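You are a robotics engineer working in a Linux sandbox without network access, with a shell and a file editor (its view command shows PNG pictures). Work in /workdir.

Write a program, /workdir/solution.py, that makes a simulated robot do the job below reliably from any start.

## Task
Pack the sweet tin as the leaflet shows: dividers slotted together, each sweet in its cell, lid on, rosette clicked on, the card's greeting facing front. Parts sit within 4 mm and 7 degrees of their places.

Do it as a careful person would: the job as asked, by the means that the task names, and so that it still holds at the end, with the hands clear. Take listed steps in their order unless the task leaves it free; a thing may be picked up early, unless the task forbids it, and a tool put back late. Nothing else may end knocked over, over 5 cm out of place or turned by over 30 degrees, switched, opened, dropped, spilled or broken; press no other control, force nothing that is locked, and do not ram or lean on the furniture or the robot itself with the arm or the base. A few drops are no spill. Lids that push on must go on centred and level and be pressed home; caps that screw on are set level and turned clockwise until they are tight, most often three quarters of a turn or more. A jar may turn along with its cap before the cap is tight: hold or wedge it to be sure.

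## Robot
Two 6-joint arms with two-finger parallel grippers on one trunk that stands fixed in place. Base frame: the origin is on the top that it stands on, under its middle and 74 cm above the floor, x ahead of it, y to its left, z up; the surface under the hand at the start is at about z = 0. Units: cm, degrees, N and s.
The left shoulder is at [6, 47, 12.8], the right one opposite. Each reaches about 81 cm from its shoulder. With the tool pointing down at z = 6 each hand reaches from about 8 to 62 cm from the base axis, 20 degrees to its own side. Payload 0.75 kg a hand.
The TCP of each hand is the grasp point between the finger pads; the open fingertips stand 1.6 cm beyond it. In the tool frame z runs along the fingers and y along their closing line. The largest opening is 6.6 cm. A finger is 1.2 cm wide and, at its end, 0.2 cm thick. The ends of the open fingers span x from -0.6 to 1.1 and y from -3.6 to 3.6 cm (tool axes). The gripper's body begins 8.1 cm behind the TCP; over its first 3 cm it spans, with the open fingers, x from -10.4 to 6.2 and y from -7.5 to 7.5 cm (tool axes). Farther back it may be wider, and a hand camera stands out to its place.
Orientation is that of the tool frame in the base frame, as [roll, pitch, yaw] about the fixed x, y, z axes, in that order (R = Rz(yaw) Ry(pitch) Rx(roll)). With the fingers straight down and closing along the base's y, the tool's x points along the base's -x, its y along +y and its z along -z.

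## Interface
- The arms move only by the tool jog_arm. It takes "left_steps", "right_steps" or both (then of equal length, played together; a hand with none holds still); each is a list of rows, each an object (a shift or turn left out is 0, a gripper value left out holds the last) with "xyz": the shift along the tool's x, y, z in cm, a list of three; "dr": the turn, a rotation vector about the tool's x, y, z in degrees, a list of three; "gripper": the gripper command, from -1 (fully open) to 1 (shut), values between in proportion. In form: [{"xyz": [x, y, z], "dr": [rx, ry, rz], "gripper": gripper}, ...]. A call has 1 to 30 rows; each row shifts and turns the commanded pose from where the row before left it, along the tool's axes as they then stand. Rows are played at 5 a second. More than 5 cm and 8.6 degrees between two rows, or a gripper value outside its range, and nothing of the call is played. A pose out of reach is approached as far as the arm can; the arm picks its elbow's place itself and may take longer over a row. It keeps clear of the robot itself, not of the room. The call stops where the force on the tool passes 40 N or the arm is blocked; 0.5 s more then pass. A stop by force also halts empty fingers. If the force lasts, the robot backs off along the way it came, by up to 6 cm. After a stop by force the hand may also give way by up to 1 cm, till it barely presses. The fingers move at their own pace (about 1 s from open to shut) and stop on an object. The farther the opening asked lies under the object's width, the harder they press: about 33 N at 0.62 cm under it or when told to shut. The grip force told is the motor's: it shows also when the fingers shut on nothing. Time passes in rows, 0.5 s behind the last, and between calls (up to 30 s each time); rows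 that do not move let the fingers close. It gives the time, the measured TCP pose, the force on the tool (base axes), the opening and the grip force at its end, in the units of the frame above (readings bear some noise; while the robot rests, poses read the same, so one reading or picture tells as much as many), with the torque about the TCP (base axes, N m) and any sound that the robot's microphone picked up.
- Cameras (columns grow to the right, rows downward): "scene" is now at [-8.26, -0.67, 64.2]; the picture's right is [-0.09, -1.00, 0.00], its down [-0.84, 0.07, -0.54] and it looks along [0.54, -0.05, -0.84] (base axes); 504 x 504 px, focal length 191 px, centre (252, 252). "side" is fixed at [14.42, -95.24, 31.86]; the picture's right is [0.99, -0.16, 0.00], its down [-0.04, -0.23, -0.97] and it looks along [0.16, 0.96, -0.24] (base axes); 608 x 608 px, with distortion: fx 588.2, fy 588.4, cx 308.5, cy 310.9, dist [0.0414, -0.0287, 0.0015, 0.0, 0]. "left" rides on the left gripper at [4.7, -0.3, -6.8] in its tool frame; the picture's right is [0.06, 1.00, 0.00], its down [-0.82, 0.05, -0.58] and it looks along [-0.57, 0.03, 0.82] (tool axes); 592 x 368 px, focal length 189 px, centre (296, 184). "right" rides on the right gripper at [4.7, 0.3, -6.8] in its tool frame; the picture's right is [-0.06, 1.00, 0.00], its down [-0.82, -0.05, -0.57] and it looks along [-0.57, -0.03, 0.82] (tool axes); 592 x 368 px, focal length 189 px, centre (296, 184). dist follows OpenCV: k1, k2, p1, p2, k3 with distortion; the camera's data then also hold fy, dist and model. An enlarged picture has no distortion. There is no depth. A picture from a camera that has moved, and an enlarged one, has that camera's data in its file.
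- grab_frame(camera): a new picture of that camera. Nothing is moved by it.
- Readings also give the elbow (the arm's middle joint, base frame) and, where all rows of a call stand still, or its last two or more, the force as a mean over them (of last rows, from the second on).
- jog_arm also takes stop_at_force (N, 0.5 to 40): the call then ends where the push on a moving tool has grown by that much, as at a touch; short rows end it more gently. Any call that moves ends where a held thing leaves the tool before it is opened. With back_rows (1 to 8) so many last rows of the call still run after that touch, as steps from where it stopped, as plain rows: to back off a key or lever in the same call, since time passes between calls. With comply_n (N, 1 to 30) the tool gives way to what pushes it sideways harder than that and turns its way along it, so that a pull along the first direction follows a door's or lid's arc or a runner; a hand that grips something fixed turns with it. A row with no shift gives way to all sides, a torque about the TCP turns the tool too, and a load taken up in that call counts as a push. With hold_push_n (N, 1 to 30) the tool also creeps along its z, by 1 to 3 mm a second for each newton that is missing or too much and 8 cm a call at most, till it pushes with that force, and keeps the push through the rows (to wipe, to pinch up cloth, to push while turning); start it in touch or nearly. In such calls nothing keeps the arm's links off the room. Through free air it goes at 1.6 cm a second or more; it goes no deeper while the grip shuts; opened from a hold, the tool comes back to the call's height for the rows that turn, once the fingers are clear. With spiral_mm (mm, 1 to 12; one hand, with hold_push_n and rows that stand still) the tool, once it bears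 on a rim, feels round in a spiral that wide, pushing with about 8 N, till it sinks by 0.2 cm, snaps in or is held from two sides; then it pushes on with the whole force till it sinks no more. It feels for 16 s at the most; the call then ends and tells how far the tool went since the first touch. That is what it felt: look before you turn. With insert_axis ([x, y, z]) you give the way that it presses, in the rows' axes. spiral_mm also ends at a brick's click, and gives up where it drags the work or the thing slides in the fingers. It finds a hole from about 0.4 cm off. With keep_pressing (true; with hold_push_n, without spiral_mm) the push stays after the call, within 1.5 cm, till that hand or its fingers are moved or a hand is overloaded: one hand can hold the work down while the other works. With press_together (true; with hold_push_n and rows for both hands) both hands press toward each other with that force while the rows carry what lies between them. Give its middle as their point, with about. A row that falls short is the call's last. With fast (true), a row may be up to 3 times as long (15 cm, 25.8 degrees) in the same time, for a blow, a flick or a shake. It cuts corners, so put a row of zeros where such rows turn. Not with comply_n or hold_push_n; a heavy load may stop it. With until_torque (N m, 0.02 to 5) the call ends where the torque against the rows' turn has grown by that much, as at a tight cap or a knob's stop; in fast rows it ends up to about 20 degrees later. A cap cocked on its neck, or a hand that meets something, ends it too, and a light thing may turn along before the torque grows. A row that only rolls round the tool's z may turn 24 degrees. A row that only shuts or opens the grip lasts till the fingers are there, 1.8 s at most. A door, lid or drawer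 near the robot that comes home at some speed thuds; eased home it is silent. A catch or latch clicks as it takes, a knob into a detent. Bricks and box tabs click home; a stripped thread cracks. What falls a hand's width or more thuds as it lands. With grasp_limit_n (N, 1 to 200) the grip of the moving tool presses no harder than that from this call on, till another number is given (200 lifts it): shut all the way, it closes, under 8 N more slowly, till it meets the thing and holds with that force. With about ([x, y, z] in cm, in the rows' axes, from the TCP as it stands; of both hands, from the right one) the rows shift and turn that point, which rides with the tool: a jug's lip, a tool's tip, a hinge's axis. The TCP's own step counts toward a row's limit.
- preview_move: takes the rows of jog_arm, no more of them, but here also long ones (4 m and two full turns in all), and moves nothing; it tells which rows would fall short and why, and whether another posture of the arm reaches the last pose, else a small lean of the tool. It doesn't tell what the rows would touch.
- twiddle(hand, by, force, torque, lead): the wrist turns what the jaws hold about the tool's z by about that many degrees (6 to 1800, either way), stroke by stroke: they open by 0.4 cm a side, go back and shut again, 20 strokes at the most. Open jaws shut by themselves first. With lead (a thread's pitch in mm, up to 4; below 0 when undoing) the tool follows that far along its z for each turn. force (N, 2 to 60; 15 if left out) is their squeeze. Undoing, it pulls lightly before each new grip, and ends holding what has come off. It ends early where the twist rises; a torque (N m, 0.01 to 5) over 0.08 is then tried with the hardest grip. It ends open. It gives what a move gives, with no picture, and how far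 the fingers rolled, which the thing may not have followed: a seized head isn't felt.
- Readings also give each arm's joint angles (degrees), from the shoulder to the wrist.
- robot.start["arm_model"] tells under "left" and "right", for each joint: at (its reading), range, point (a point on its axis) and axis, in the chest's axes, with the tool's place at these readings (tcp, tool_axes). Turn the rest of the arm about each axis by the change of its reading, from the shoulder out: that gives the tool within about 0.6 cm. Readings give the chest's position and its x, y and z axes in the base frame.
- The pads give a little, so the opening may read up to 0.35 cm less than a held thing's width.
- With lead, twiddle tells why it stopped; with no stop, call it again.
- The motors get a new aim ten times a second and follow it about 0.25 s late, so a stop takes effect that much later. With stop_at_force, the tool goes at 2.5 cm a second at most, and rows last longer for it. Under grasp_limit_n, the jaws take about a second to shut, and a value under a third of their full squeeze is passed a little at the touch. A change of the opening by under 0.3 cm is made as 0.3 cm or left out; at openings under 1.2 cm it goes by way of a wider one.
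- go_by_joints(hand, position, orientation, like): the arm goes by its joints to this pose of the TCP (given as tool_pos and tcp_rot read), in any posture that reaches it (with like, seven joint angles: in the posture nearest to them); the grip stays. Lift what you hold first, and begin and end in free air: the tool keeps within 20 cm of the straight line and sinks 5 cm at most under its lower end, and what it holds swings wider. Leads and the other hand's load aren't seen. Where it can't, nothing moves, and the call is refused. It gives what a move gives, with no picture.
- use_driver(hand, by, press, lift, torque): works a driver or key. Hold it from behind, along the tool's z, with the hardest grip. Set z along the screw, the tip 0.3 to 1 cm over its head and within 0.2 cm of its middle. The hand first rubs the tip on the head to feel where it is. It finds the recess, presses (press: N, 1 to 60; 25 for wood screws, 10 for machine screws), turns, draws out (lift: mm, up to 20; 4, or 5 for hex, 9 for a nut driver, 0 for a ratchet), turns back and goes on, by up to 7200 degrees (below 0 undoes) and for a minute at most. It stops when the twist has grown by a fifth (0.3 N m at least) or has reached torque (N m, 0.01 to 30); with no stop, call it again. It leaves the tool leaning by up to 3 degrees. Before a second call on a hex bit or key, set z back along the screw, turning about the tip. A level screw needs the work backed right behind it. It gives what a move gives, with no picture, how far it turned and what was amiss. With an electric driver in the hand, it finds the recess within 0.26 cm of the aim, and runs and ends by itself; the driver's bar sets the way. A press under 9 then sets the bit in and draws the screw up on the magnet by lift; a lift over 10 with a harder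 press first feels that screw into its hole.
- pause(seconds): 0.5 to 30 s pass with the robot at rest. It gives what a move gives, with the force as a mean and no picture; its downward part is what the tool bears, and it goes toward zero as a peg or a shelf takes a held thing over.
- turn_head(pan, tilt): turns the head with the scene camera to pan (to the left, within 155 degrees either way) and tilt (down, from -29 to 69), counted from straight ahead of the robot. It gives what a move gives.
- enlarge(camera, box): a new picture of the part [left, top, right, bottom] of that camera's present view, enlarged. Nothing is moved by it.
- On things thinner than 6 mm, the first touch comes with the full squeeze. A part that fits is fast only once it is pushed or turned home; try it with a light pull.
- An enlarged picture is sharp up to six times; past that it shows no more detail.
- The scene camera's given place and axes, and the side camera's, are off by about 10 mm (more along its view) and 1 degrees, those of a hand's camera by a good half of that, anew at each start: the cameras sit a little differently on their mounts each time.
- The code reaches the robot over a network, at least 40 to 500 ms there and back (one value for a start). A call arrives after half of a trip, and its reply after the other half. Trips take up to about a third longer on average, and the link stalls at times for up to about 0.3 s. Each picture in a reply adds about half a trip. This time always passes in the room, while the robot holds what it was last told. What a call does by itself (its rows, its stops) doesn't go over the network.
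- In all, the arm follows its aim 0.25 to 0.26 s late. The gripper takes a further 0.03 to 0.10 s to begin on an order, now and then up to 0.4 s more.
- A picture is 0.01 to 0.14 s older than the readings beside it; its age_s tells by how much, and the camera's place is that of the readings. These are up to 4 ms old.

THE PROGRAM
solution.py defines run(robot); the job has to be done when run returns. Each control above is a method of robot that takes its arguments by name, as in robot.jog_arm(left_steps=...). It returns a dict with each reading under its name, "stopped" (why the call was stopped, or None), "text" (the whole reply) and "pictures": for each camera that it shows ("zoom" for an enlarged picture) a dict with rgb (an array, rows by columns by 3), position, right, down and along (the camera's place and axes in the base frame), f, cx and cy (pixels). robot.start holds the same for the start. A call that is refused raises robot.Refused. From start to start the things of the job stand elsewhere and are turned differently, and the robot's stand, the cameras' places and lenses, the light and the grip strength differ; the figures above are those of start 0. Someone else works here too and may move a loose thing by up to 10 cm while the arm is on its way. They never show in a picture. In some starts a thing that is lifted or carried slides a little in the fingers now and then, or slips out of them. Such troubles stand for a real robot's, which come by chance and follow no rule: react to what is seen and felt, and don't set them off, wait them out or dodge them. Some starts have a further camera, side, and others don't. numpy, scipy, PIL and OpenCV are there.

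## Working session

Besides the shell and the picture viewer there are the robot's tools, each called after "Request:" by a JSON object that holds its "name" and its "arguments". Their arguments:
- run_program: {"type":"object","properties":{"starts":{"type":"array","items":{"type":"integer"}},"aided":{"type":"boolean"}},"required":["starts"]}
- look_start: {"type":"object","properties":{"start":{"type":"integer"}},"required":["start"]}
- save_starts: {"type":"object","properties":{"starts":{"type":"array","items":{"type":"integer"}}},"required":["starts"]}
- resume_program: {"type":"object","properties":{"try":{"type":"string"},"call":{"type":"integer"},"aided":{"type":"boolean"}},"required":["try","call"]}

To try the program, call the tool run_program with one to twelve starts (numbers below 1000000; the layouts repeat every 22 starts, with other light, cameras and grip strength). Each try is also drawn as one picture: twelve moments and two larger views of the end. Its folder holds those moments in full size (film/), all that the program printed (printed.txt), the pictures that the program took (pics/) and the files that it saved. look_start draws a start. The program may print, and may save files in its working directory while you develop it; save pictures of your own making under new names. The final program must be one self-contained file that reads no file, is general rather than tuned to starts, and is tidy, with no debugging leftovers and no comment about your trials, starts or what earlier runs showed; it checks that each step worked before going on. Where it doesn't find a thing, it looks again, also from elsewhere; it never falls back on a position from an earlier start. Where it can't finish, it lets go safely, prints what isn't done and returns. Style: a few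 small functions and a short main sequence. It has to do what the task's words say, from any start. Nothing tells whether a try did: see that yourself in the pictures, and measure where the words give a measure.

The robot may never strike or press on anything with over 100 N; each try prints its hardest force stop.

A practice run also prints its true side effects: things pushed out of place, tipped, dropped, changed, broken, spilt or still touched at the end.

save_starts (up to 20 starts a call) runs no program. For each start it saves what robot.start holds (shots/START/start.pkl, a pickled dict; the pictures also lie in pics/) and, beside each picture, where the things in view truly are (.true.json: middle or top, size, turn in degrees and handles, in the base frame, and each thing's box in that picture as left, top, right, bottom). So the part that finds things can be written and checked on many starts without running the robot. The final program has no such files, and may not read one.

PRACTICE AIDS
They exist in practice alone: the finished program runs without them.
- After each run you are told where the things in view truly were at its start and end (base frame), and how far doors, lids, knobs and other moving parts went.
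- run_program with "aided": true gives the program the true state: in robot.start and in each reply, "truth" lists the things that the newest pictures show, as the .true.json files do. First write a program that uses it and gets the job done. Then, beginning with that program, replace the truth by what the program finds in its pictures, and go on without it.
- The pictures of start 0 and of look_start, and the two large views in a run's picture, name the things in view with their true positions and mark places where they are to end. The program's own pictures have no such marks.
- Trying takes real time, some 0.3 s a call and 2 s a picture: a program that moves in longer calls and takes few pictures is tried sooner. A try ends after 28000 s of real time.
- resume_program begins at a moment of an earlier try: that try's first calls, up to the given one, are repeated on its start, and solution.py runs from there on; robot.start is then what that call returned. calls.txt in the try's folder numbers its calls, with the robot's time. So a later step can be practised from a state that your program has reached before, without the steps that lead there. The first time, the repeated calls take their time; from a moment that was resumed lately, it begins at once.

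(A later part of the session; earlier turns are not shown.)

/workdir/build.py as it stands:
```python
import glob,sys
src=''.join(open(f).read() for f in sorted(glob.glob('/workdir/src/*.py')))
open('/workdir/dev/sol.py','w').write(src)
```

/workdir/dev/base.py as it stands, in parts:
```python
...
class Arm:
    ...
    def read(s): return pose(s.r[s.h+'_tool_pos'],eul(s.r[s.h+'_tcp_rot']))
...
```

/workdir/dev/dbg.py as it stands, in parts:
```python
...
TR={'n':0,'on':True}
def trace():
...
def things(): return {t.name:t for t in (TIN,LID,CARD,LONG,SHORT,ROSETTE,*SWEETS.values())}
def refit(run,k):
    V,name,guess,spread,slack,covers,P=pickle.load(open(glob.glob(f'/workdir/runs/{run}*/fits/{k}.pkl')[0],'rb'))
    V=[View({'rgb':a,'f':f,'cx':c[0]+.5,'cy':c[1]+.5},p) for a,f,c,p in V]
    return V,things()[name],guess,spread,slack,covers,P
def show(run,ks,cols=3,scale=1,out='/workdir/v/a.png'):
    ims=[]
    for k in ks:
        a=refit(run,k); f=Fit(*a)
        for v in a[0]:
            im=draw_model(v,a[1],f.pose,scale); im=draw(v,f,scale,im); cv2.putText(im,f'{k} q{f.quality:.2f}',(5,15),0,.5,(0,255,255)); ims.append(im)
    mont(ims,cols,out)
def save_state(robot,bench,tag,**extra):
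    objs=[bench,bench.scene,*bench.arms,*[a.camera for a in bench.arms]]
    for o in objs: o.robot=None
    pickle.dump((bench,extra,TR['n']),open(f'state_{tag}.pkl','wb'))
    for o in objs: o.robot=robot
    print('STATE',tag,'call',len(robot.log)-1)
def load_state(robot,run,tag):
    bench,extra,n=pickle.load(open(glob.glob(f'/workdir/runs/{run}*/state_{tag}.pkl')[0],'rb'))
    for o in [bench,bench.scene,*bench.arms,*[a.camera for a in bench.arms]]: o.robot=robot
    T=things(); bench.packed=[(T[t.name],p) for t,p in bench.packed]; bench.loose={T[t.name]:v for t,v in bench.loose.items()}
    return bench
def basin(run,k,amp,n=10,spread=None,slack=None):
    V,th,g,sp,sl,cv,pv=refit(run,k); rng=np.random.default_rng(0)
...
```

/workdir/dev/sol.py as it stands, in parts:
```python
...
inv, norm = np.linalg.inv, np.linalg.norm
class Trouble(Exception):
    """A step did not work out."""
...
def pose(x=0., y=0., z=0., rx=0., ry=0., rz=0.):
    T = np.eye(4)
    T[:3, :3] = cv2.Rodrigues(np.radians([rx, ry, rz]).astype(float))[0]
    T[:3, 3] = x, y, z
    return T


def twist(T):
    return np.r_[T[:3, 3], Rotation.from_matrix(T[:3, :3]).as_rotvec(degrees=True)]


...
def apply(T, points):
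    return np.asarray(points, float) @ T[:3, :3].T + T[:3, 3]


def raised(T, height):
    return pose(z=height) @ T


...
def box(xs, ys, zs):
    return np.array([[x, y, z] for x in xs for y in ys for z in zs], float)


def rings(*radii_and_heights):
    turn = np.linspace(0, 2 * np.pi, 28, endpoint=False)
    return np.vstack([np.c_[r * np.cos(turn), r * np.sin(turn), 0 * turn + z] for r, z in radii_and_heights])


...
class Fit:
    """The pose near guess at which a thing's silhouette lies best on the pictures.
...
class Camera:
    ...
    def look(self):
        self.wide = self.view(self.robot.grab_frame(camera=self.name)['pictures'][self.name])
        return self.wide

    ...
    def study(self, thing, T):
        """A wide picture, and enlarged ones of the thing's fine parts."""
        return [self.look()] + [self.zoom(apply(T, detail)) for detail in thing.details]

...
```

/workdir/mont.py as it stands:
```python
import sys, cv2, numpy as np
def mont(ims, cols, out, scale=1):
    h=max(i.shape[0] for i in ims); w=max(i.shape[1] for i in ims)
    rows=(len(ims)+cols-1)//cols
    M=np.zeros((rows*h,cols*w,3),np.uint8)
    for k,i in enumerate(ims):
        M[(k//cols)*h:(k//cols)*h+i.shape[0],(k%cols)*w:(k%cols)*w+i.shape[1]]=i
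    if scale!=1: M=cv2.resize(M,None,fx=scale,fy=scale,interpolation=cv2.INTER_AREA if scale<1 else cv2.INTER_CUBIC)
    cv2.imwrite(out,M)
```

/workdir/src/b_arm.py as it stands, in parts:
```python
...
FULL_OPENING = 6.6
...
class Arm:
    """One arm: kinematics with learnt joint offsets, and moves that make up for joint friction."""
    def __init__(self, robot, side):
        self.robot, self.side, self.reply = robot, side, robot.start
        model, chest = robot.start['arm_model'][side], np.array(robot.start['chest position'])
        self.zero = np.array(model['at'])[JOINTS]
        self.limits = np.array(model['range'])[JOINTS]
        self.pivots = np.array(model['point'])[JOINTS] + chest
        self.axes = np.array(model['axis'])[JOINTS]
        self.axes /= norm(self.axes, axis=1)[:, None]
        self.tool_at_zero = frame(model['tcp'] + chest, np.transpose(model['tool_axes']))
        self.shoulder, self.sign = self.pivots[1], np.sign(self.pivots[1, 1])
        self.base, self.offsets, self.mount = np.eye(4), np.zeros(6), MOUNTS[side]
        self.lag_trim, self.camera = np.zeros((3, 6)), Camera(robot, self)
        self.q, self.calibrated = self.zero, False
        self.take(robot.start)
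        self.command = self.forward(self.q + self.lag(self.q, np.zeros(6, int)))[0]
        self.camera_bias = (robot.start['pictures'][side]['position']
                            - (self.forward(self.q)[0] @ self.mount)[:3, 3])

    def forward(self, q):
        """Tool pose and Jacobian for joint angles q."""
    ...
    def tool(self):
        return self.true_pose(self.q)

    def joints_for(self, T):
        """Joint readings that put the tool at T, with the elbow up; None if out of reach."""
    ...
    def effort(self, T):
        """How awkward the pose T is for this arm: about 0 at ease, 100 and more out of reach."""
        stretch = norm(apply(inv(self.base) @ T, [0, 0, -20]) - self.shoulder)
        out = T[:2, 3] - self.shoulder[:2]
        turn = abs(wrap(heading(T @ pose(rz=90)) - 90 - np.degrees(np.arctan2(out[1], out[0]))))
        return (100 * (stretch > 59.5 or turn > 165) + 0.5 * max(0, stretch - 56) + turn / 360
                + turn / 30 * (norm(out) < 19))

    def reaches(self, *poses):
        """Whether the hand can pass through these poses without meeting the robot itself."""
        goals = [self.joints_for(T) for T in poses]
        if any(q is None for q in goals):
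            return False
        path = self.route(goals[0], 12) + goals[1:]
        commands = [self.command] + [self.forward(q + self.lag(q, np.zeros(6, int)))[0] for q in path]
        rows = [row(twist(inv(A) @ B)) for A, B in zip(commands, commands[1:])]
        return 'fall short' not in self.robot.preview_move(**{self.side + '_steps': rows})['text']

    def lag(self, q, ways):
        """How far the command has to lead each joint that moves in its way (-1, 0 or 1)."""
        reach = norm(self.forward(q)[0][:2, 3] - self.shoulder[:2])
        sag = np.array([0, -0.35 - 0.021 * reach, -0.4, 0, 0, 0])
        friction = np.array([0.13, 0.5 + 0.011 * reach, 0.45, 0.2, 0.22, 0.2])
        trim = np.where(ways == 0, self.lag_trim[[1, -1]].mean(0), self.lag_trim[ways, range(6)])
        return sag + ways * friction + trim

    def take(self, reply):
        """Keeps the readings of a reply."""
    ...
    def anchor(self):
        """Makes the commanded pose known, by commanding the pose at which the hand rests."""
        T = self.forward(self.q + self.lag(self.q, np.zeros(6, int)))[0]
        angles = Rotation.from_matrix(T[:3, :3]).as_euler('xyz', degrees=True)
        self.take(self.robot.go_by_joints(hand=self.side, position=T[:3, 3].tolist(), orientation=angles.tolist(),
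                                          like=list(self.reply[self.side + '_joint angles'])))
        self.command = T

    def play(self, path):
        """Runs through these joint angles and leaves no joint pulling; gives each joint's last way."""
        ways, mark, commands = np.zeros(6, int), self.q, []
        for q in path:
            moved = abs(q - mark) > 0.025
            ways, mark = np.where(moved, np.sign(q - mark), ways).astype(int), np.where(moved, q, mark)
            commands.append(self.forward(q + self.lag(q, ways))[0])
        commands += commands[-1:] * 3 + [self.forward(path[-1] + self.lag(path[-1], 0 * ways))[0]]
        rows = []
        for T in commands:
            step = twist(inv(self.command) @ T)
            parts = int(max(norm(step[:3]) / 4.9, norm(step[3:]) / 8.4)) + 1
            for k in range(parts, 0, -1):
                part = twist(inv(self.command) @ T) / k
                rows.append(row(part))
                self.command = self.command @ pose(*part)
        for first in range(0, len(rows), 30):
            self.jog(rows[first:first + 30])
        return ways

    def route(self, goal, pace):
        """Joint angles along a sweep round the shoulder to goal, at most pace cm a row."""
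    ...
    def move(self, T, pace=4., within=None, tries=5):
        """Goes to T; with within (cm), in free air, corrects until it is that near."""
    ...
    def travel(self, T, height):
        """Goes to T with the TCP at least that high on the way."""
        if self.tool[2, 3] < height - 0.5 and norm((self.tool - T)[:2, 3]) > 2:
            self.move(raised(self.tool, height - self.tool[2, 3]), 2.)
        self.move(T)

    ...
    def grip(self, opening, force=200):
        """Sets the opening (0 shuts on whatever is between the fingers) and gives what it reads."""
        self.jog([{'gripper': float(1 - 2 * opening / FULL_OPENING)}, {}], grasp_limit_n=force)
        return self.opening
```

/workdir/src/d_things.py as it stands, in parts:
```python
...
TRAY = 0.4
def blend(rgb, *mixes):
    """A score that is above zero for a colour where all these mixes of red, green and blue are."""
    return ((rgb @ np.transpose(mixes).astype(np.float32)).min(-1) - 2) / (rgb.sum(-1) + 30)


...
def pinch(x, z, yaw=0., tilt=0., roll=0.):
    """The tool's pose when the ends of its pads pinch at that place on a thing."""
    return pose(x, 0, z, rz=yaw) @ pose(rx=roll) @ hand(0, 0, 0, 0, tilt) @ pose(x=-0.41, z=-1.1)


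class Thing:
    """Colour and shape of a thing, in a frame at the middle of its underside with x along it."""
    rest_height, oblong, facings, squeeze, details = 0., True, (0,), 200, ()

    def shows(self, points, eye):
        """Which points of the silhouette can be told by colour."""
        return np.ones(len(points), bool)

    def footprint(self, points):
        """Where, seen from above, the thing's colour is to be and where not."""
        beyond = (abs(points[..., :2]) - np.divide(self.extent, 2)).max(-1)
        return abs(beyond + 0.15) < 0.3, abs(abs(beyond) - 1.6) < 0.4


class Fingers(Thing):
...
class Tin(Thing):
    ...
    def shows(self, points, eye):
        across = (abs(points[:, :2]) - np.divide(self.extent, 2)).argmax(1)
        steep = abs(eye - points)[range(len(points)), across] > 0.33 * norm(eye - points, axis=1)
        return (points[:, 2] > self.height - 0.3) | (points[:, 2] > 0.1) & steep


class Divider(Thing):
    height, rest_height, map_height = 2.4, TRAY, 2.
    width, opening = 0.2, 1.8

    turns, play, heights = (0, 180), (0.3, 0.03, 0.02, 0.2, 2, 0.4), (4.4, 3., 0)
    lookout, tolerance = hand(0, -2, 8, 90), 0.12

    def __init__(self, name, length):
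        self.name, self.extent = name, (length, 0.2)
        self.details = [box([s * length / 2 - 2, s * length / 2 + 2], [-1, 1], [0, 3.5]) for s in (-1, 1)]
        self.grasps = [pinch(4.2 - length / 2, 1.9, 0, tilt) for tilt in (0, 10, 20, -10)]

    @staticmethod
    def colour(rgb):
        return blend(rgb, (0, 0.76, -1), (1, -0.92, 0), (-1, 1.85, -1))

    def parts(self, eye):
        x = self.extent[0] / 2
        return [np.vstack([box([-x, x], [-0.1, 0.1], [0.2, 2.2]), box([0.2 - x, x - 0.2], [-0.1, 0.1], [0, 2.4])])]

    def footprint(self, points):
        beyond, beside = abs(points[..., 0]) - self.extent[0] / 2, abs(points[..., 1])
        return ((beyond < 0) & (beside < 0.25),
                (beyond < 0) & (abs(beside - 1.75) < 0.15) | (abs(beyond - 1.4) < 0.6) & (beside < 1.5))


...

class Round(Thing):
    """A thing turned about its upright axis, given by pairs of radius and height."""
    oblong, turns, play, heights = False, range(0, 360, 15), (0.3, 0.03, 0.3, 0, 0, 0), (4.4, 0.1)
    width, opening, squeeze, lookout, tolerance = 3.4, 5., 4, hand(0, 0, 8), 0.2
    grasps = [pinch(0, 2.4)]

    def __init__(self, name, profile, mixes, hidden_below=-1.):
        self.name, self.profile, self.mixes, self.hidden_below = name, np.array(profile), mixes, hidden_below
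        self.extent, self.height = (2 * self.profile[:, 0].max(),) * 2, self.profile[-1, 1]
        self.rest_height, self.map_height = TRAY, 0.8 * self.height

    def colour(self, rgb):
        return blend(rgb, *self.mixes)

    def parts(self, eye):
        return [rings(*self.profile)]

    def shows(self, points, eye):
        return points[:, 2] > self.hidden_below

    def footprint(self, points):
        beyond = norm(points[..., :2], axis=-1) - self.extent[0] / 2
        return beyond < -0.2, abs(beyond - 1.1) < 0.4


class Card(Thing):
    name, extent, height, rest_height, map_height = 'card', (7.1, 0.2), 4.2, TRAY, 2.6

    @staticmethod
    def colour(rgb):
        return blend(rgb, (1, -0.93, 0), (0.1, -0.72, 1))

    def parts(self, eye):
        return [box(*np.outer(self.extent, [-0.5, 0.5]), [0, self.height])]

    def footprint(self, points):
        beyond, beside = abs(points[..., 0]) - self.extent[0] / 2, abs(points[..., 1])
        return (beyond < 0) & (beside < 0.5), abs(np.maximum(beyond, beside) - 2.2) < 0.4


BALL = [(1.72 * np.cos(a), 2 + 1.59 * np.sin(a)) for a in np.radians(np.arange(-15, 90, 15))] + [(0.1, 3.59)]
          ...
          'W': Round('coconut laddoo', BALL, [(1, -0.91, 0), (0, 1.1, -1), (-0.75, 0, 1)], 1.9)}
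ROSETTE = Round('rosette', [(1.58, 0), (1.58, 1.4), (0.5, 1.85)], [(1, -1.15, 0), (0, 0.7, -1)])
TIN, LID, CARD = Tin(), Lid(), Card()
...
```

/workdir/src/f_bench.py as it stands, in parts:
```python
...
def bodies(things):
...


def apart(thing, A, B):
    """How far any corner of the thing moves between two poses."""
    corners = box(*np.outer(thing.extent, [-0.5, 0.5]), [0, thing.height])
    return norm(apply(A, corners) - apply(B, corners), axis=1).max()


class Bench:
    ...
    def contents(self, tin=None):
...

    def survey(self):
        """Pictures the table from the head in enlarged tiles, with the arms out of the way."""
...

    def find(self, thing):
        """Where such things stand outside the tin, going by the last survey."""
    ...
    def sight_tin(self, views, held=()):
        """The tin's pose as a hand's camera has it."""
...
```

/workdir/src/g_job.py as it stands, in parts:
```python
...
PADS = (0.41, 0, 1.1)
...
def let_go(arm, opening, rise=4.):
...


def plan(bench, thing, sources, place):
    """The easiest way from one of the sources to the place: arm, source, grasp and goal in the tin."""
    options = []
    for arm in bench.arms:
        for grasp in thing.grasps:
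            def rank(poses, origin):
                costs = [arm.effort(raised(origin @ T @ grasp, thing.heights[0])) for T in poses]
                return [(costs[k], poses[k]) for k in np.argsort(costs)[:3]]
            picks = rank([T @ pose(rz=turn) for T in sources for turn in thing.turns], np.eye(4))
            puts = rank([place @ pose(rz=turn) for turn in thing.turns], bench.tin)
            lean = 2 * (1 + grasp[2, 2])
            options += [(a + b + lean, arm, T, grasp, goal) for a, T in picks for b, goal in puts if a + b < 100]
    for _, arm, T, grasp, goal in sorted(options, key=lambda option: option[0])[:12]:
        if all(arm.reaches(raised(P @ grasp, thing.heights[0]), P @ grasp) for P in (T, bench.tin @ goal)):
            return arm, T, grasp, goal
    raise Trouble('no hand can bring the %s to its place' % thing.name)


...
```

```bash
cd /workdir
python - <<'E'
p='/workdir/src/d_things.py'; s=open(p).read()
s=s.replace('''        beyond = (abs(points[..., :2]) - np.divide(self.extent, 2)).max(-1)
        return abs(beyond + 0.15) < 0.3, abs(abs(beyond) - 1.6) < 0.4
''','''        return abs(self.beyond(points) + 0.15) < 0.3, abs(abs(self.beyond(points)) - 1.6) < 0.4

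    def beyond(self, points):
        """How far points lie outside the thing's outline, seen from above."""
        return (abs(points[..., :2]) - np.divide(self.extent, 2)).max(-1)

    def distance(self, points):
        return np.maximum(self.beyond(points), points[..., 2] - self.height)
''')
s=s.replace('''    def shows(self, points, eye):
        return points[:, 2] > -1.5
''','''    def shows(self, points, eye):
        return points[:, 2] > -1.5

    def corners(self):
        """Points along the edges of both fingers, from their ends up."""
        return np.vstack([box([-0.08 - 0.33 * up, 0.9 + 0.19 * up],
                              np.outer([-1, 1], self.opening / 2 + np.array([0, 0.18 + 0.46 * up])).ravel(), [1.6 - up])
                          for up in np.arange(0, 4, 0.15)])
''')
s=s.replace('''        return (points[:, 2] > self.height - 0.3) | (points[:, 2] > 0.1) & steep
''','''        return (points[:, 2] > self.height - 0.3) | (points[:, 2] > 0.1) & steep

    def distance(self, points):
        return np.maximum(super().distance(points), -self.wall - self.beyond(points))
''')
s=s.replace("width, opening = 0.2, 1.8\n\n","width, opening, release, drop = 0.2, 1.8, 1.1, 0.\n")
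s=s.replace("(4.4, 3., 0)","(4.4, 3.)")
a=s.index("class Round"); b=s.index("class Card")
s=s[:a]+'''class Round(Thing):
    """A thing turned about its upright axis, given by pairs of radius and height."""
    oblong, turns, rest_height = False, range(0, 360, 15), TRAY

    def __init__(self, name, profile, mixes):
        self.name, self.profile, self.mixes = name, np.array(profile), mixes
        self.extent, self.height = (2 * self.profile[:, 0].max(),) * 2, self.profile[-1, 1]
        self.map_height = 0.8 * self.height + TRAY

    def colour(self, rgb):
        return blend(rgb, *self.mixes)

    def parts(self, eye):
        return [rings(*self.profile)]

    def beyond(self, points):
        return norm(points[..., :2], axis=-1) - self.extent[0] / 2

    def footprint(self, points):
        return self.beyond(points) < -0.2, abs(self.beyond(points) - 1.1) < 0.4


class Sweet(Round):
    play, heights, tolerance, drop = (0.2, 0.03, 0.2, 0, 0, 0), (4.4, 1.), 0.15, 0.1
    width, opening, release, squeeze, lookout = 3.5, 5., 0.6, 2.5, None
    grasps = [pinch(0, 2.7, 0, tilt) for tilt in (0, 10, 20, -10)]

    def shows(self, points, eye):
        return points[:, 2] > 1.65


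'''+s[b:]
a=s.index("BALL = "); b=s.index("ROSETTE =")
s=s[:a]+'''BALL = [(1.75 * np.cos(a), 1.85 + 1.6 * np.sin(a)) for a in np.radians(np.arange(-20, 90, 15))]
DRUM = [(1.68, 1.2), (1.68, 2.9), (1.57, 3.12), (1.32, 3.22)]
SWEETS = {'R': Sweet('carrot barfi', DRUM, [(1, -1.95, 0), (0, 0.85, -1)]),
          'Y': Sweet('besan laddoo', BALL, [(1, -1.05, 0), (-1, 1.7, 0), (0, 0.62, -1)]),
          'G': Sweet('pista peda', DRUM, [(-1, 0.98, 0), (0, 0.68, -1)]),
          'W': Sweet('coconut laddoo', BALL, [(1, -0.91, 0), (0, 1.1, -1), (-0.75, 0, 1)])}
'''+s[b:]
open(p,'w').write(s)

p='/workdir/src/b_arm.py'; s=open(p).read()
s=s.replace('''        self.command = self.forward(self.q + self.lag(self.q, np.zeros(6, int)))[0]
        self.camera_bias''','''        self.camera_bias''')
s=s.replace("self.q, self.calibrated = self.zero, False","self.q, self.command, self.calibrated, self.load = self.zero, None, False, None")
s=s.replace('''        """Makes the commanded pose known, by commanding the pose at which the hand rests."""
''','''        """Where the commanded pose is not known, commands the one at which the hand rests."""
        if self.command is not None:
            return
''')
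s=s.replace('''            return False
        path = self.route(goals[0], 12)''','''            return False
        self.anchor()
        path = self.route(goals[0], 12)''')
s=s.replace('''        ways, mark, commands = np.zeros(6, int), self.q, []
''','''        self.anchor()
        ways, mark, commands = np.zeros(6, int), self.q, []
''')
open(p,'w').write(s)

p='/workdir/src/g_job.py'; s=open(p).read()
a=s.index("def plan(")
s=s[:a]+'''def crowding(tool, fingers, things):
    """A cost that grows as the fingers, with the tool at that pose, come near those things."""
    gap = min(thing.distance(apply(inv(T) @ tool, fingers)).min() for thing, T in things)
    return 10 * max(0, 0.5 - gap) ** 2


def plan(bench, thing, sources, place):
    """The easiest way from one of the sources to the place: arm, source, grasp and goal in the tin."""
    inside = [(TIN, bench.tin), *bench.contents()]
    around = inside + [(other, T) for other, poses in bench.loose.items() for T in poses]

    def rank(arm, grasp, poses, opening, things):
        fingers, ranked = Fingers(opening).corners(), []
        for T in poses:
            cost = arm.effort(raised(T @ grasp, thing.heights[0]))
            if cost < 100:
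                near = [(other, P) for other, P in things if other is TIN or 1 < norm((P - T)[:2, 3]) < 14]
                ranked.append((cost + crowding(T @ grasp, fingers, near), T))
        return sorted(ranked, key=lambda entry: entry[0])[:3]

    options = []
    for arm in bench.arms:
        for grasp in thing.grasps:
            picks = rank(arm, grasp, [T @ pose(rz=turn) for T in sources for turn in thing.turns], thing.opening, around)
            puts = rank(arm, grasp, [bench.tin @ place @ pose(rz=turn) for turn in thing.turns],
                        thing.width + thing.release, inside)
            options += [(a + b + 2 * (1 + grasp[2, 2]), arm, T, grasp, P) for a, T in picks for b, P in puts]
    for cost, arm, T, grasp, P in sorted(options, key=lambda option: option[0])[:24]:
        if all(arm.reaches(raised(Q @ grasp, thing.heights[0]), Q @ grasp) for Q in (T, P)):
            print('plan', thing.name, arm.side, round(cost, 2), twist(T), twist(P), twist(pose(ry=180) @ grasp)[4])
            return arm, T, grasp, inv(bench.tin) @ P
    raise Trouble('no hand can bring the %s to its place' % thing.name)


def put(bench, arm, thing, held, goal):
    """Lowers the held thing to its goal in stages, lining it up by sight at each."""
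    tin, stage = bench.tin, 0
    arm.move(raised(arm.tool, 2.), 0.7)
    arm.travel(raised(tin @ goal, thing.heights[0] + 0.4) @ inv(held), arm.tool[2, 3] + 3.5)
    for _ in range(12):
        views = arm.camera.study(thing, arm.tool @ held)
        tin = bench.sight_tin(views[:1], [(thing, arm.tool @ held)])
        fit = Fit(views, thing, arm.tool @ held, thing.play, 0.8, bodies(bench.contents(tin)), apply(inv(held), PADS))
        held = inv(arm.tool) @ fit.pose
        miss = twist(inv(raised(tin @ goal, thing.heights[stage])) @ fit.pose)
        print('stage', stage, 'miss', miss, 'held', twist(pose(ry=180) @ held))
        stage += apart(thing, fit.pose, raised(tin @ goal, thing.heights[stage])) < 2 * thing.tolerance
        arm.move(raised(tin @ goal, (*thing.heights, thing.drop)[stage]) @ inv(held), 0.6, 0.7 * thing.tolerance)
        if stage == len(thing.heights):
            return
    raise Trouble('the %s does not line up' % thing.name)


def inspect(bench, arm, thing, goal):
    """Where in the tin the thing has come to rest."""
    if thing.lookout is not None:
        arm.grip(FULL_OPENING)
        arm.move(min((bench.tin @ goal @ pose(rz=turn) @ thing.lookout for turn in thing.turns), key=arm.effort))
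    views = [arm.camera.look()]
    tin = bench.sight_tin(views, [(thing, bench.tin @ goal)])
    fit = Fit(views, thing, tin @ goal, (0.3, 0.3, 0.1, 0, thing.oblong, thing.oblong), 1., bodies(bench.contents(tin)))
    print('inspect', thing.name, twist(inv(tin @ goal) @ fit.pose))
    return inv(tin) @ fit.pose
'''
open(p,'w').write(s)
p='/workdir/src/f_bench.py'; s=open(p).read()
s=s.replace('''    corners = box(*np.outer(thing.extent, [-0.5, 0.5]), [0, thing.height])
''','''    corners = box(*np.outer(thing.extent, [-0.5, 0.5]) * thing.oblong, [0, thing.height])
''')
open(p,'w').write(s)
p='/workdir/dev/dbg.py'; s=open(p).read()
s=s.replace("    return bench\n","    for a in bench.arms: a.load=getattr(a,'load',None); a.command=None; a.calibrated=True\n    return bench\n")
open(p,'w').write(s)
E
cat > dev/exp.py <<'E'
from dbg import *
CHART=['RGWR','YRYG','WYGW']
def main(robot):
    trace()
    b=load_state(robot,'019_start1','divided')
    for a in b.arms: a.lag_trim*=0
    TR['on']=False
    for k,th in SWEETS.items(): b.loose[th]=b.find(th)[:3]
    TR['on']=True
    for k,th in SWEETS.items():
        for pl in [pose(5.5*c-8.25,5.5-5.5*r,.6) for r in range(3) for c in range(4) if CHART[r][c]==k]:
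            src=b.find(th)
            arm,T,g,goal=plan(b,th,src,pl)
            held=take(b,arm,th,T,g)
            put(b,arm,th,held,goal); let_go(arm,arm.opening+th.release)
            inspect(b,arm,th,goal)
            b.packed.append((th,pl)); b.loose[th]=[s for s in src if norm((s-T)[:3,3])>1]
        if k=='G': save_state(robot,b,'green')
    b.survey()
    save_state(robot,b,'filled')
E
python build.py && cat > /tmp/a.py <<'E'
import sys; sys.path.insert(0,'/workdir/dev')
from dbg import *
import time
class R:
    def __getattr__(s,n): raise RuntimeError(n)
b=load_state(None,'019_start1','divided')
Arm.reaches=lambda s,*p: all(s.joints_for(T) is not None for T in p)
CHART=['RGWR','YRYG','WYGW']
t=time.time()
for k,th in SWEETS.items(): b.loose[th]=b.find(th)[:3]; print([twist(T)[:3] for T in b.loose[th]])
print(time.time()-t)
for k,th in SWEETS.items():
    for pl in [pose(5.5*c-8.25,5.5-5.5*r,.6) for r in range(3) for c in range(4) if CHART[r][c]==k]:
        src=b.find(th); arm,T,g,goal=plan(b,th,src,pl)
        f=Fingers(4.1).corners(); print('    gap',min(t.distance(apply(inv(P)@b.tin@goal@g,f)).min() for t,P in [(TIN,b.tin),*b.contents()]).round(2))
        b.packed.append((th,pl)); b.loose[th]=[s for s in src if norm((s-T)[:3,3])>1]
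print(time.time()-t)
E
python /tmp/a.py
```

```text
[array([35.06, 36.82,  0.31]), array([22.11, 37.04,  0.44]), array([13.73, 28.93,  0.52])]
[array([28.12, 29.72,  0.42]), array([35.14, 29.81,  0.35]), array([21.75, 27.16,  0.44])]
[array([ 8.69, 19.07, -0.07]), array([35.35, 22.87,  0.11]), array([ 5.51, 32.48,  0.16])]
[array([35.2 , 15.75,  0.48]), array([21.05, 15.54,  0.82]), array([28.19, 15.67,  0.54])]
3.63433575630188
plan carrot barfi left 0.8 [ 22.11  37.04   0.44  -0.     0.   -30.  ] [  25.81    6.54    0.6    -0.     -0.   -136.02] 19.99999999999999
    gap 0.28
plan carrot barfi left 1.08 [ 35.06  36.82   0.31   0.     0.   -15.  ] [ 25.52  -9.95   0.6    0.     0.   133.98] 19.99999999999999
    gap 0.28
plan carrot barfi left 0.16 [ 13.73  28.93   0.52  -0.    -0.   -60.  ] [ 20.21   1.14   0.6    0.     0.   -46.02] -10.000000000000002
    gap 0.44
plan besan laddoo left 0.65 [ 35.14  29.81   0.35  -0.    -0.   -30.  ] [ 20.31   6.64   0.6    0.     0.   -61.02] -1.4033418597069752e-14
    gap 0.25
plan besan laddoo left 0.17 [ 21.75  27.16   0.44   0.     0.   -45.  ] [ 20.12  -4.36   0.6    0.     0.   -46.02] -10.000000000000002
    gap 0.44
plan besan laddoo left 0.7 [ 28.12  29.72   0.42   0.    -0.   -45.  ] [ 14.71   1.24   0.6    0.     0.   -46.02] 19.99999999999999
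    gap 0.28
plan pista peda left 0.72 [  8.69  19.07  -0.07   0.     0.   -90.  ] [ 25.71   1.04   0.6    0.     0.   -31.02] -10.000000000000002
    gap 0.26
plan pista peda left 1.02 [ 35.35  22.87   0.11  -0.    -0.   -45.  ] [ 20.02  -9.86   0.6    0.     0.   133.98] 19.99999999999999
    gap 0.28
plan pista peda left 0.83 [  5.51  32.48   0.16   0.    -0.   -90.  ] [ 14.62  -4.26   0.6    0.     0.   -31.02] -1.4033418597069752e-14
    gap 0.25
plan coconut laddoo left 0.71 [ 35.2   15.75   0.48  -0.    -0.   -45.  ] [ 25.61  -4.46   0.6    0.     0.   -31.02] -10.000000000000002
    gap 0.26
plan coconut laddoo left 0.69 [ 21.05  15.54   0.82  -0.     0.   -60.  ] [ 14.81   6.74   0.6    0.     0.   -46.02] 19.99999999999999
    gap 0.28
plan coconut laddoo left 0.96 [ 28.19  15.67   0.54   0.     0.   -60.  ] [14.52 -9.76  0.6   0.    0.   43.98] 19.99999999999999
    gap 0.28
5.912240505218506
```

```bash
cd /workdir && sed -i 's/return 10 \* max(0, 0.5 - gap) \*\* 2/return 15 * max(0, 0.35 - gap) ** 2/; s/a + b + 2 \* (1 + grasp\[2, 2\])/a + b + norm(grasp[:2, 2])/' src/g_job.py && python build.py && python /tmp/a.py | tail -25 | cut -c1-130
```

```text
plan carrot barfi left 0.61 [ 22.11  37.04   0.44  -0.     0.   -30.  ] [  25.81    6.54    0.6    -0.     -0.   -136.02] 19.99999
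    gap 0.28
plan carrot barfi left 0.89 [ 35.06  36.82   0.31   0.     0.   -15.  ] [ 25.52  -9.95   0.6    0.     0.   133.98] 19.99999999999
    gap 0.28
plan carrot barfi left 0.09 [ 13.73  28.93   0.52  -0.    -0.   -60.  ] [ 20.21   1.14   0.6    0.     0.   -46.02] -1.40334185970
    gap 0.4
plan besan laddoo left 0.18 [ 35.14  29.81   0.35  -0.    -0.   -30.  ] [ 20.31   6.64   0.6    0.     0.   -61.02] -1.40334185970
    gap 0.25
plan besan laddoo left 0.27 [ 21.75  27.16   0.44   0.     0.   -45.  ] [ 20.12  -4.36   0.6    0.     0.   -46.02] -10.0000000000
    gap 0.44
plan besan laddoo left 0.3 [ 28.12  29.72   0.42   0.    -0.   -45.  ] [ 14.71   1.24   0.6    0.     0.   -31.02] -1.403341859706
    gap 0.25
plan pista peda left 0.35 [  8.69  19.07  -0.07   0.     0.   -90.  ] [25.71  1.04  0.6   0.    0.   -1.02] -1.4033418597069752e-1
    gap 0.25
plan pista peda left 0.84 [ 35.35  22.87   0.11  -0.    -0.   -45.  ] [ 20.02  -9.86   0.6    0.     0.   133.98] 19.9999999999999
    gap 0.28
plan pista peda left 0.35 [  5.51  32.48   0.16   0.    -0.   -90.  ] [ 14.62  -4.26   0.6    0.     0.   -31.02] -1.4033418597069
    gap 0.25
plan coconut laddoo left 0.4 [ 35.2   15.75   0.48  -0.    -0.   -45.  ] [ 25.61  -4.46   0.6    0.     0.   -31.02] -10.000000000
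    gap 0.26
plan coconut laddoo left 0.51 [ 21.05  15.54   0.82  -0.     0.   -60.  ] [ 14.81   6.74   0.6    0.     0.   -46.02] 19.999999999
    gap 0.28
plan coconut laddoo left 0.78 [ 28.19  15.67   0.54   0.     0.   -60.  ] [14.52 -9.76  0.6   0.    0.   43.98] 19.99999999999999
    gap 0.28
6.602521896362305
```

Request:
{"name": "resume_program", "arguments": {"try": "019_start1", "call": 345}}

```text
start 1: the program crashed; ended at 720 s after 99 calls; force stops 0; side effects: none; picture: runs/022_start1/film.png
truly, at the start (base frame, cm): sweet tin middle [36.3, -5.4, 2.3], turned -90.0 degrees; long divider middle [42.8, 25.5, 1.6], turned -90.0 degrees; long divider middle [46.3, 25.5, 1.6], turned -90.0 degrees; short divider middle [20.3, -28.0, 1.6], turned -90.0 degrees; short divider middle [23.7, -28.0, 1.6], turned -90.0 degrees; short divider middle [27.1, -28.0, 1.6], turned -90.0 degrees; carrot barfi middle [14.6, 28.6, 1.7], turned 41.0 degrees; pista peda middle [9.3, 18.5, 1.7], turned 176.0 degrees; coconut laddoo middle [21.8, 15.0, 2.1], turned 98.0 degrees; carrot barfi middle [22.9, 36.4, 2.1], turned -42.0 degrees; besan laddoo middle [22.4, 26.5, 2.1], turned 116.0 degrees; carrot barfi middle [35.8, 36.0, 2.1], turned 51.0 degrees; besan laddoo middle [28.8, 29.0, 2.1], turned 145.0 degrees; pista peda middle [6.3, 32.1, 1.7], turned -78.0 degrees; coconut laddoo middle [28.8, 15.0, 2.1], turned 4.0 degrees; besan laddoo middle [35.8, 29.0, 2.1], turned 98.0 degrees
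truly, at the end (base frame, cm): sweet tin middle [20.6, -2.2, 2.3], turned -91.0 degrees; long divider middle [23.3, -2.3, 1.8], turned -91.0 degrees; long divider middle [17.8, -2.2, 1.8], turned -91.0 degrees; short divider middle [20.7, 3.2, 1.8], turned 179.0 degrees; short divider middle [20.6, -2.3, 1.8], turned 179.0 degrees; short divider middle [20.5, -7.7, 1.8], turned 179.0 degrees; carrot barfi middle [20.6, 0.6, 2.3], turned 55.0 degrees; pista peda middle [9.3, 18.5, 1.7], turned 176.0 degrees; coconut laddoo middle [21.8, 15.0, 2.1], turned 98.0 degrees; carrot barfi middle [26.3, 6.0, 2.3], turned -148.0 degrees; besan laddoo middle [22.4, 26.5, 2.1], turned 116.0 degrees; carrot barfi middle [25.9, -10.7, 2.3], turned -161.0 degrees; besan laddoo middle [28.8, 29.0, 2.1], turned 145.0 degrees; pista peda middle [6.3, 32.1, 1.7], turned -78.0 degrees; coconut laddoo middle [28.8, 15.0, 2.1], turned 4.0 degrees; besan laddoo middle [35.8, 29.0, 2.1], turned 93.0 degrees
 -0.    -0.   -60.  ] [ 20.25   1.15   0.6    0.     0.   -46.09] -1.4033418597069752e-14
  #25 carrot barfi q1.00 n23 d [-0.07  0.43 -0.31 -0.   -0.    0.  ]
  #26 carrot barfi q1.00 n28 d [ 0.16 -0.01 -0.22 -0.    0.    0.  ]
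  #27 carrot barfi q0.97 n31 d [-0.04 -0.01  0.09  0.    0.    0.  ]
took carrot barfi 3.48 [-0.1   0.01  0.04  0.06 -0.32  0.21]
  #28 tin q0.91 n242 d [-0.05  0.03  0.07 -0.32  0.38  0.07]
  #29 carrot barfi q1.00 n31 d [ 0.05  0.02 -0.07  0.   -0.   -0.  ]
stage 0 miss [ 0.02 -0.13  0.13 -0.08 -0.35 -0.22] held [-0.48  0.01 -3.83  0.06  0.32  0.21]
  #30 tin q0.88 n291 d [ 0.06 -0.    0.09 -0.61  0.58  0.09]
  #31 carrot barfi q0.00 n7 d [ 0. -0.  0. -0.  0.  0.]
stage 1 miss [ 0.01 -0.   -0.1  -0.03 -0.57  0.06] held [-0.48  0.01 -3.83  0.06  0.32  0.21]
  #32 tin q0.90 n242 d [-0.03  0.    0.09 -0.47  0.56 -0.05]
  #33 carrot barfi q1.00 n17 d [-0.1   0.03 -0.02  0.    0.   -0.  ]
inspect carrot barfi [-0.1   0.03 -0.02  0.    0.   -0.  ]
plan besan laddoo left 0.18 [ 35.14  29.81   0.35  -0.    -0.   -30.  ] [ 20.38   6.67   0.6    0.     0.   -60.98] -1.4033418597069752e-14
  #34 besan laddoo q0.96 n50 d [ 0.11 -0.11  0.17  0.    0.    0.  ]
  #35 besan laddoo q0.96 n52 d [-0.08  0.03  0.18 -0.   -0.    0.  ]
  #36 besan laddoo q0.94 n53 d [-0.   -0.01 -0.   -0.   -0.    0.  ]
took besan laddoo 3.22 [-0.1  -0.02 -0.09  0.09 -0.13  0.19]
Traceback (most recent call last):
  File "solution.py", line 6, in run
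    try: exp.main(robot)
         ~~~~~~~~^^^^^^^
  File "/workdir/dev/exp.py", line 15, in main
    put(b,arm,th,held,goal); let_go(arm,arm.opening+th.release)
    ~~~^^^^^^^^^^^^^^^^^^^^
  File "/workdir/dev/sol.py", line 906, in put
    arm.move(raised(arm.tool, 2.), 0.7)
    ~~~~~~~~^^^^^^^^^^^^^^^^^^^^^^^^^^^
  File "/workdir/dev/sol.py", line 235, in move
    ways = self.play(self.route(goal, pace))
  File "/workdir/dev/sol.py", line 211, in play
    self.jog(rows[first:first + 30])
    ~~~~~~~~^^^^^^^^^^^^^^^^^^^^^^^^
  File "/workdir/dev/sol.py", line 181, in jog
    raise Trouble('the %s arm fell short: %s' % (self.side, self.reply['stopped'] or 'out of reach'))
sol.Trouble: the left arm fell short: stopped in row 4 (left hand): the held thing left the tool; the commanded pose is now the measured one
```

```bash
cd /workdir && head -42 runs/022_start1/printed.txt | cut -c1-150; cat > /tmp/a.py <<'E'
import sys; sys.path.insert(0,'/workdir/dev')
from dbg import *
show('022',[3,5,7,9,18,22,31,34,36],3)
E
python - <<'E'
import glob,os
print(sorted(int(os.path.basename(f)[:-4]) for f in glob.glob('/workdir/runs/022_start1/fits/*')))
E
python /tmp/a.py
```

```text
plan carrot barfi left 0.61 [ 22.11  37.04   0.44  -0.     0.   -30.  ] [  25.81    6.54    0.6    -0.     -0.   -136.02] 19.99999999999999
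  #1 carrot barfi q1.00 n41 d [0.17 0.05 0.17 0.   0.   0.  ]
  #2 carrot barfi q0.95 n59 d [ 0.01  0.01  0.04 -0.   -0.    0.  ]
  #3 carrot barfi q0.94 n70 d [ 0.    0.   -0.02 -0.   -0.   -0.  ]
took carrot barfi 3.48 [-0.02  0.04 -0.12  0.02 -0.13 -0.02]
  #4 tin q0.90 n161 d [ 0.05  0.13  0.1  -0.32  0.04  0.3 ]
  #5 carrot barfi q0.93 n43 d [ 0.07  0.05 -0.1   0.    0.    0.  ]
stage 0 miss [ 0.18 -0.11  0.23  0.22  0.18 -0.35] held [  0.59   0.01  -3.83   0.01 -19.87  -0.03]
  #6 tin q0.93 n148 d [ 0.01  0.01  0.11 -0.33  0.03  0.01]
  #7 carrot barfi q0.93 n41 d [-0.    0.01  0.   -0.    0.   -0.  ]
stage 0 miss [ 0.02 -0.07 -0.04 -0.06 -0.04  0.16] held [  0.58   0.01  -3.82   0.01 -19.87  -0.03]
  #8 tin q0.68 n156 d [ 0.03  0.01  0.16 -0.14  0.18  0.08]
  #9 carrot barfi q0.94 n35 d [ 0.02  0.   -0.04  0.   -0.    0.  ]
stage 1 miss [-0.01 -0.07 -0.19 -0.2  -0.3  -0.19] held [  0.62   0.01  -3.86   0.01 -19.87  -0.03]
  #10 tin q0.97 n138 d [-0.06  0.    0.12 -0.33  0.08 -0.09]
  #11 carrot barfi q0.96 n46 d [-0.04 -0.01 -0.22 -0.    0.   -0.  ]
inspect carrot barfi [-0.04 -0.01 -0.22 -0.    0.   -0.  ]
plan carrot barfi left 0.93 [ 35.06  36.82   0.31   0.     0.   -15.  ] [ 25.71  -9.96   0.6    0.     0.   134.27] 19.99999999999999
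  #12 carrot barfi q1.00 n46 d [ 0.09 -0.11  0.29  0.   -0.   -0.  ]
  #13 carrot barfi q0.98 n53 d [ 0.03  0.    0.03  0.   -0.    0.  ]
  #14 carrot barfi q0.96 n55 d [ 0.04 -0.01 -0.09 -0.   -0.   -0.  ]
took carrot barfi 3.48 [ 0.04  0.   -0.19  0.01 -0.03  0.06]
  #15 tin q0.87 n149 d [-0.03 -0.11 -0.05 -1.56  1.1  -0.36]
  #16 carrot barfi q0.88 n51 d [ 0.03  0.01  0.01 -0.   -0.    0.  ]
stage 0 miss [ 0.   -0.01  0.8  -0.41  2.03  0.45] held [  0.58   0.01  -3.8    0.02 -19.97   0.06]
  #17 tin q0.81 n160 d [-0.01 -0.02 -0.01 -1.48  1.01  0.  ]
  #18 carrot barfi q0.88 n48 d [-0.    0.    0.01 -0.   -0.    0.  ]
stage 0 miss [-0.02 -0.06  0.    0.02 -0.1   0.14] held [  0.57   0.01  -3.79   0.02 -19.97   0.06]
  #19 tin q0.85 n118 d [-0.05  0.1   0.3  -0.17  0.32 -0.37]
  #20 carrot barfi q0.98 n44 d [ 0.02 -0.   -0.06 -0.   -0.    0.  ]
stage 1 miss [-0.    0.03 -0.57  0.48 -1.44  0.5 ] held [  0.61   0.01  -3.84   0.02 -19.97   0.06]
  #21 tin q0.78 n133 d [-0.    0.    0.3  -0.18  0.65  0.01]
  #22 carrot barfi q0.94 n35 d [ 0. -0. -0. -0. -0. -0.]
stage 1 miss [ 0.03 -0.06 -0.01  0.09  0.21  0.04] held [  0.61   0.01  -3.84   0.02 -19.97   0.06]
  #23 tin q0.87 n138 d [ 0.05 -0.09  0.03 -1.31  0.97  0.4 ]
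  #24 carrot barfi q0.96 n48 d [-0.03  0.09  0.03 -0.    0.   -0.  ]
inspect carrot barfi [-0.03  0.09  0.03 -0.    0.   -0.  ]
plan carrot barfi left 0.09 [ 13.73  28.93   0.52  -0.    -0.   -60.  ] [ 20.25   1.15   0.6    0.     0.   -46.09] -1.4033418597069752e-14
  #25 carrot barfi q1.00 n23 d [-0.07  0.43 -0.31 -0.   -0.    0.  ]
  #26 carrot barfi q1.00 n28 d [ 0.16 -0.01 -0.22 -0.    0.    0.  ]
  #27 carrot barfi q0.97 n31 d [-0.04 -0.01  0.09  0.    0.    0.  ]
took carrot barfi 3.48 [-0.1   0.01  0.04  0.06 -0.32  0.21]
[1, 2, 3, 4, 5, 6, 7, 8, 9, 10, 11, 12, 13, 14, 15, 16, 17, 18, 19, 20, 21, 22, 23, 24, 25, 26, 27, 28, 29, 30, 31, 32, 33, 34, 35, 36]
```

View /workdir/v/a.png

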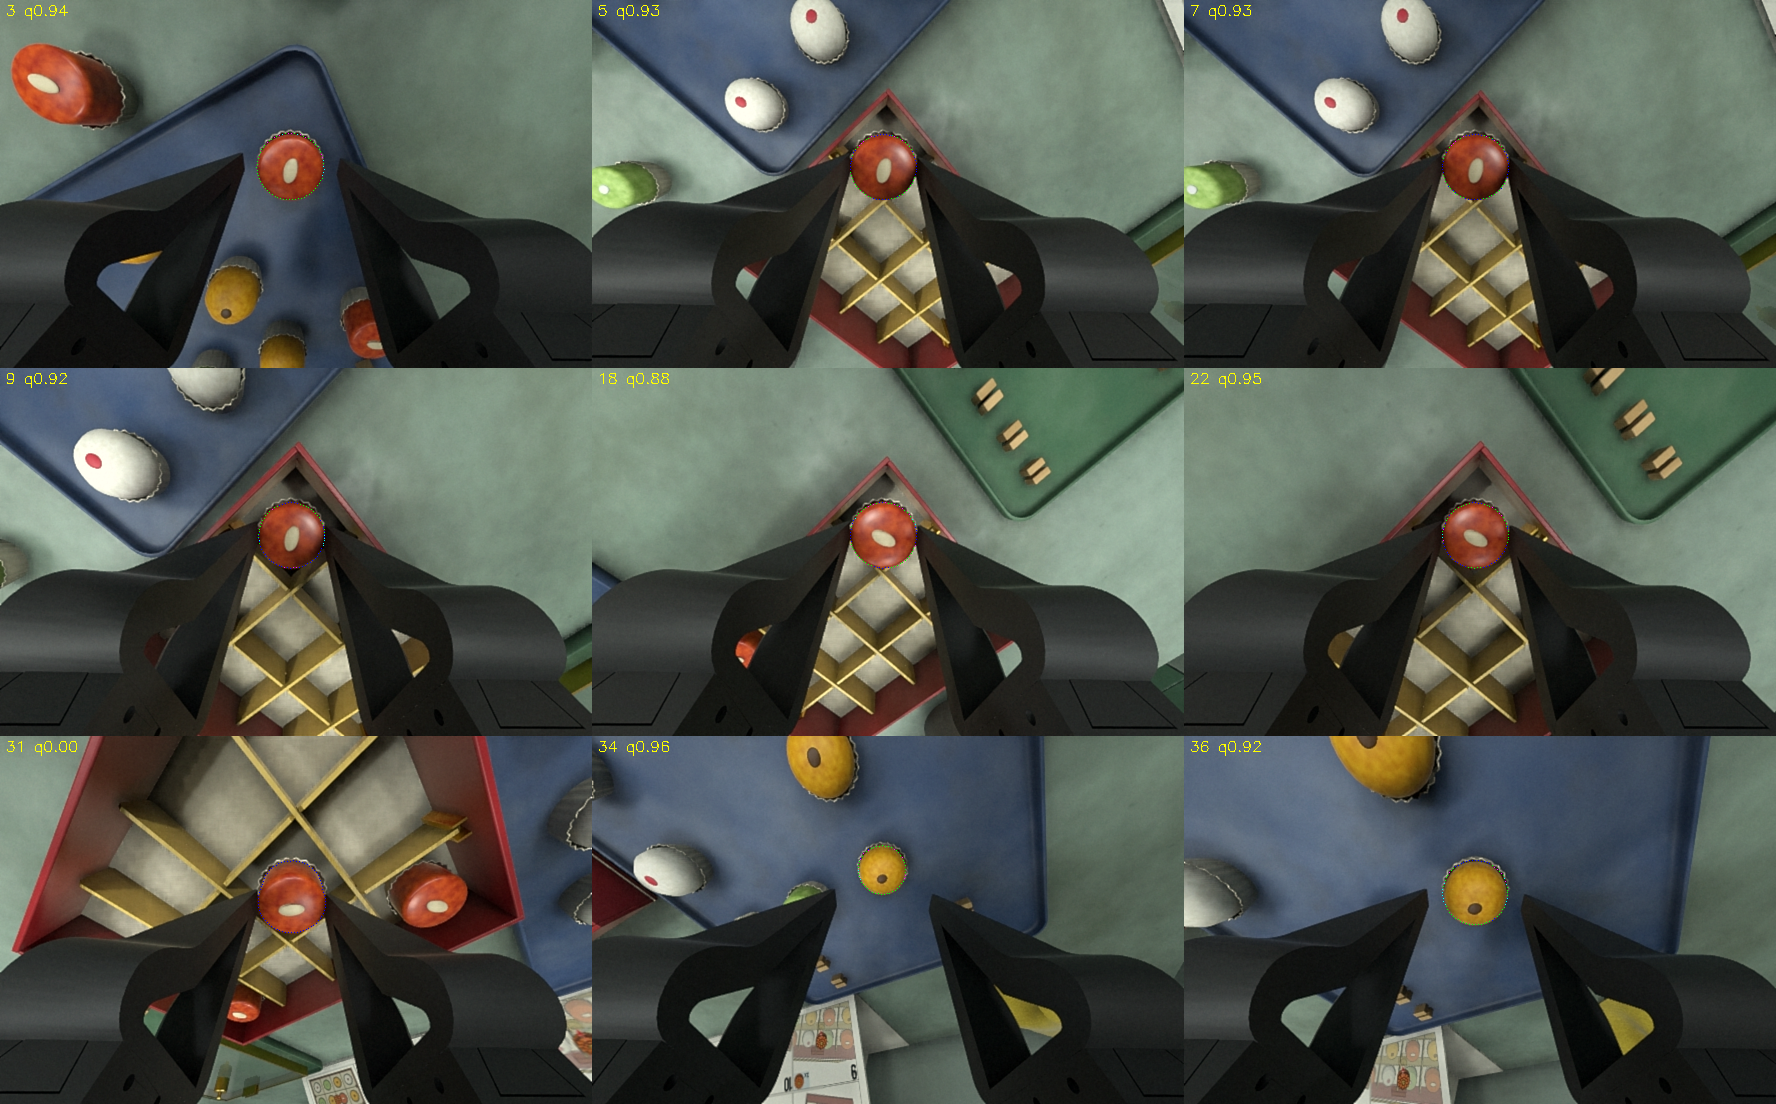

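```bash
cd /workdir && python - <<'E'
p='/workdir/src/d_things.py'; s=open(p).read()
s=s.replace('''    width, opening, release, squeeze, lookout = 3.5, 5., 0.6, 2.5, None
    grasps = [pinch(0, 2.7, 0, tilt) for tilt in (0, 10, 20, -10)]
''','''    width, opening, release, squeeze, lookout, blends_in = 3.5, 5., 0.6, 3, None, False
    grasps = [pinch(0, 2.6, 0, tilt) for tilt in (0, 10, 20, -10)]
    details = [box([-2.4, 2.4], [-2.4, 2.4], [1.5, 3])]
''')
s=s.replace("rest_height, oblong, facings, squeeze, details = 0., True, (0,), 200, ()","rest_height, oblong, facings, squeeze, details, blends_in = 0., True, (0,), 200, (), True")
open(p,'w').write(s)
p='/workdir/src/g_job.py'; s=open(p).read()
s=s.replace("thing.play, 0.8, bodies(bench.contents(tin)), apply","thing.play, 0.8, bodies(bench.contents(tin)) * thing.blends_in, apply")
s=s.replace('''    views = [arm.camera.look()]
    tin = bench.sight_tin(views, [(thing, bench.tin @ goal)])''','''    views = arm.camera.study(thing, bench.tin @ goal)
    tin = bench.sight_tin(views[:1], [(thing, bench.tin @ goal)])''')
s=s.replace("thing.oblong), 1., bodies(bench.contents(tin)))","thing.oblong), 1., bodies(bench.contents(tin)) * thing.blends_in)")
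open(p,'w').write(s)
p='/workdir/dev/dbg.py'; s=open(p).read()
s=s.replace("print('STATE',tag,'call',len(robot.log)-1)","print('STATE',tag,'call',len(robot.log)-1+TR.get('base',0))")
s=s.replace("def load_state(robot,run,tag):\n","def load_state(robot,run,tag,call=0):\n    TR['base']=call\n")
open(p,'w').write(s)
E
sed -n 425,445p runs/022_start1/calls.txt | tr '\n' ';'; cat > /tmp/a.py <<'E'
import sys; sys.path.insert(0,'/workdir/dev')
from dbg import *
V,th,g,*_=refit('022',36); v=V[0]
def stat(v,px,name):
    c=np.array([v.rgb[y-2:y+3,x-2:x+3].mean((0,1)) for x,y in px]); print(name); print(np.c_[c,c[:,0]/c[:,1],c[:,2]/c[:,1]])
stat(v,[(291,150),(270,160),(310,160),(291,135),(291,185),(230,20),(200,40)],'Y')
V,th,g,*_=refit('022',31); v=V[0]
stat(v,[(220,95),(150,170),(400,100),(350,30),(300,70),(230,60),(300,230)],'div')
E
python /tmp/a.py
```

```text
425 687.0 s grab_frame;426 689.4 s jog_arm;427 691.3 s jog_arm;428 693.2 s jog_arm;429 695.1 s jog_arm;430 696.6 s jog_arm;431 699.7 s jog_arm;432 700.0 s grab_frame;433 701.0 s preview_move;434 701.4 s preview_move;435 702.8 s jog_arm;436 706.9 s jog_arm;437 707.2 s grab_frame;438 709.5 s jog_arm;439 711.4 s jog_arm;440 711.8 s grab_frame;441 714.5 s jog_arm;442 714.8 s grab_frame;443 717.5 s jog_arm;444 719.9 s jog_arm;Y
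[[201.28 156.2   60.88   1.29   0.39]
 [168.56 123.12  27.4    1.37   0.22]
 [168.88 124.8   26.16   1.35   0.21]
 [170.28 125.84  25.32   1.35   0.2 ]
 [165.24 121.72  32.72   1.36   0.27]
 [135.52  96.16  15.36   1.41   0.16]
 [163.52 120.24  23.04   1.36   0.19]]
div
[[163.8  159.   134.32   1.03   0.84]
 [141.16 117.4   58.72   1.2    0.5 ]
 [114.64 111.16  94.68   1.03   0.85]
 [ 42.36  37.    17.36   1.14   0.47]
 [146.32 127.64  69.76   1.15   0.55]
 [146.76 142.48 119.4    1.03   0.84]
 [130.44 128.   109.92   1.02   0.86]]
```

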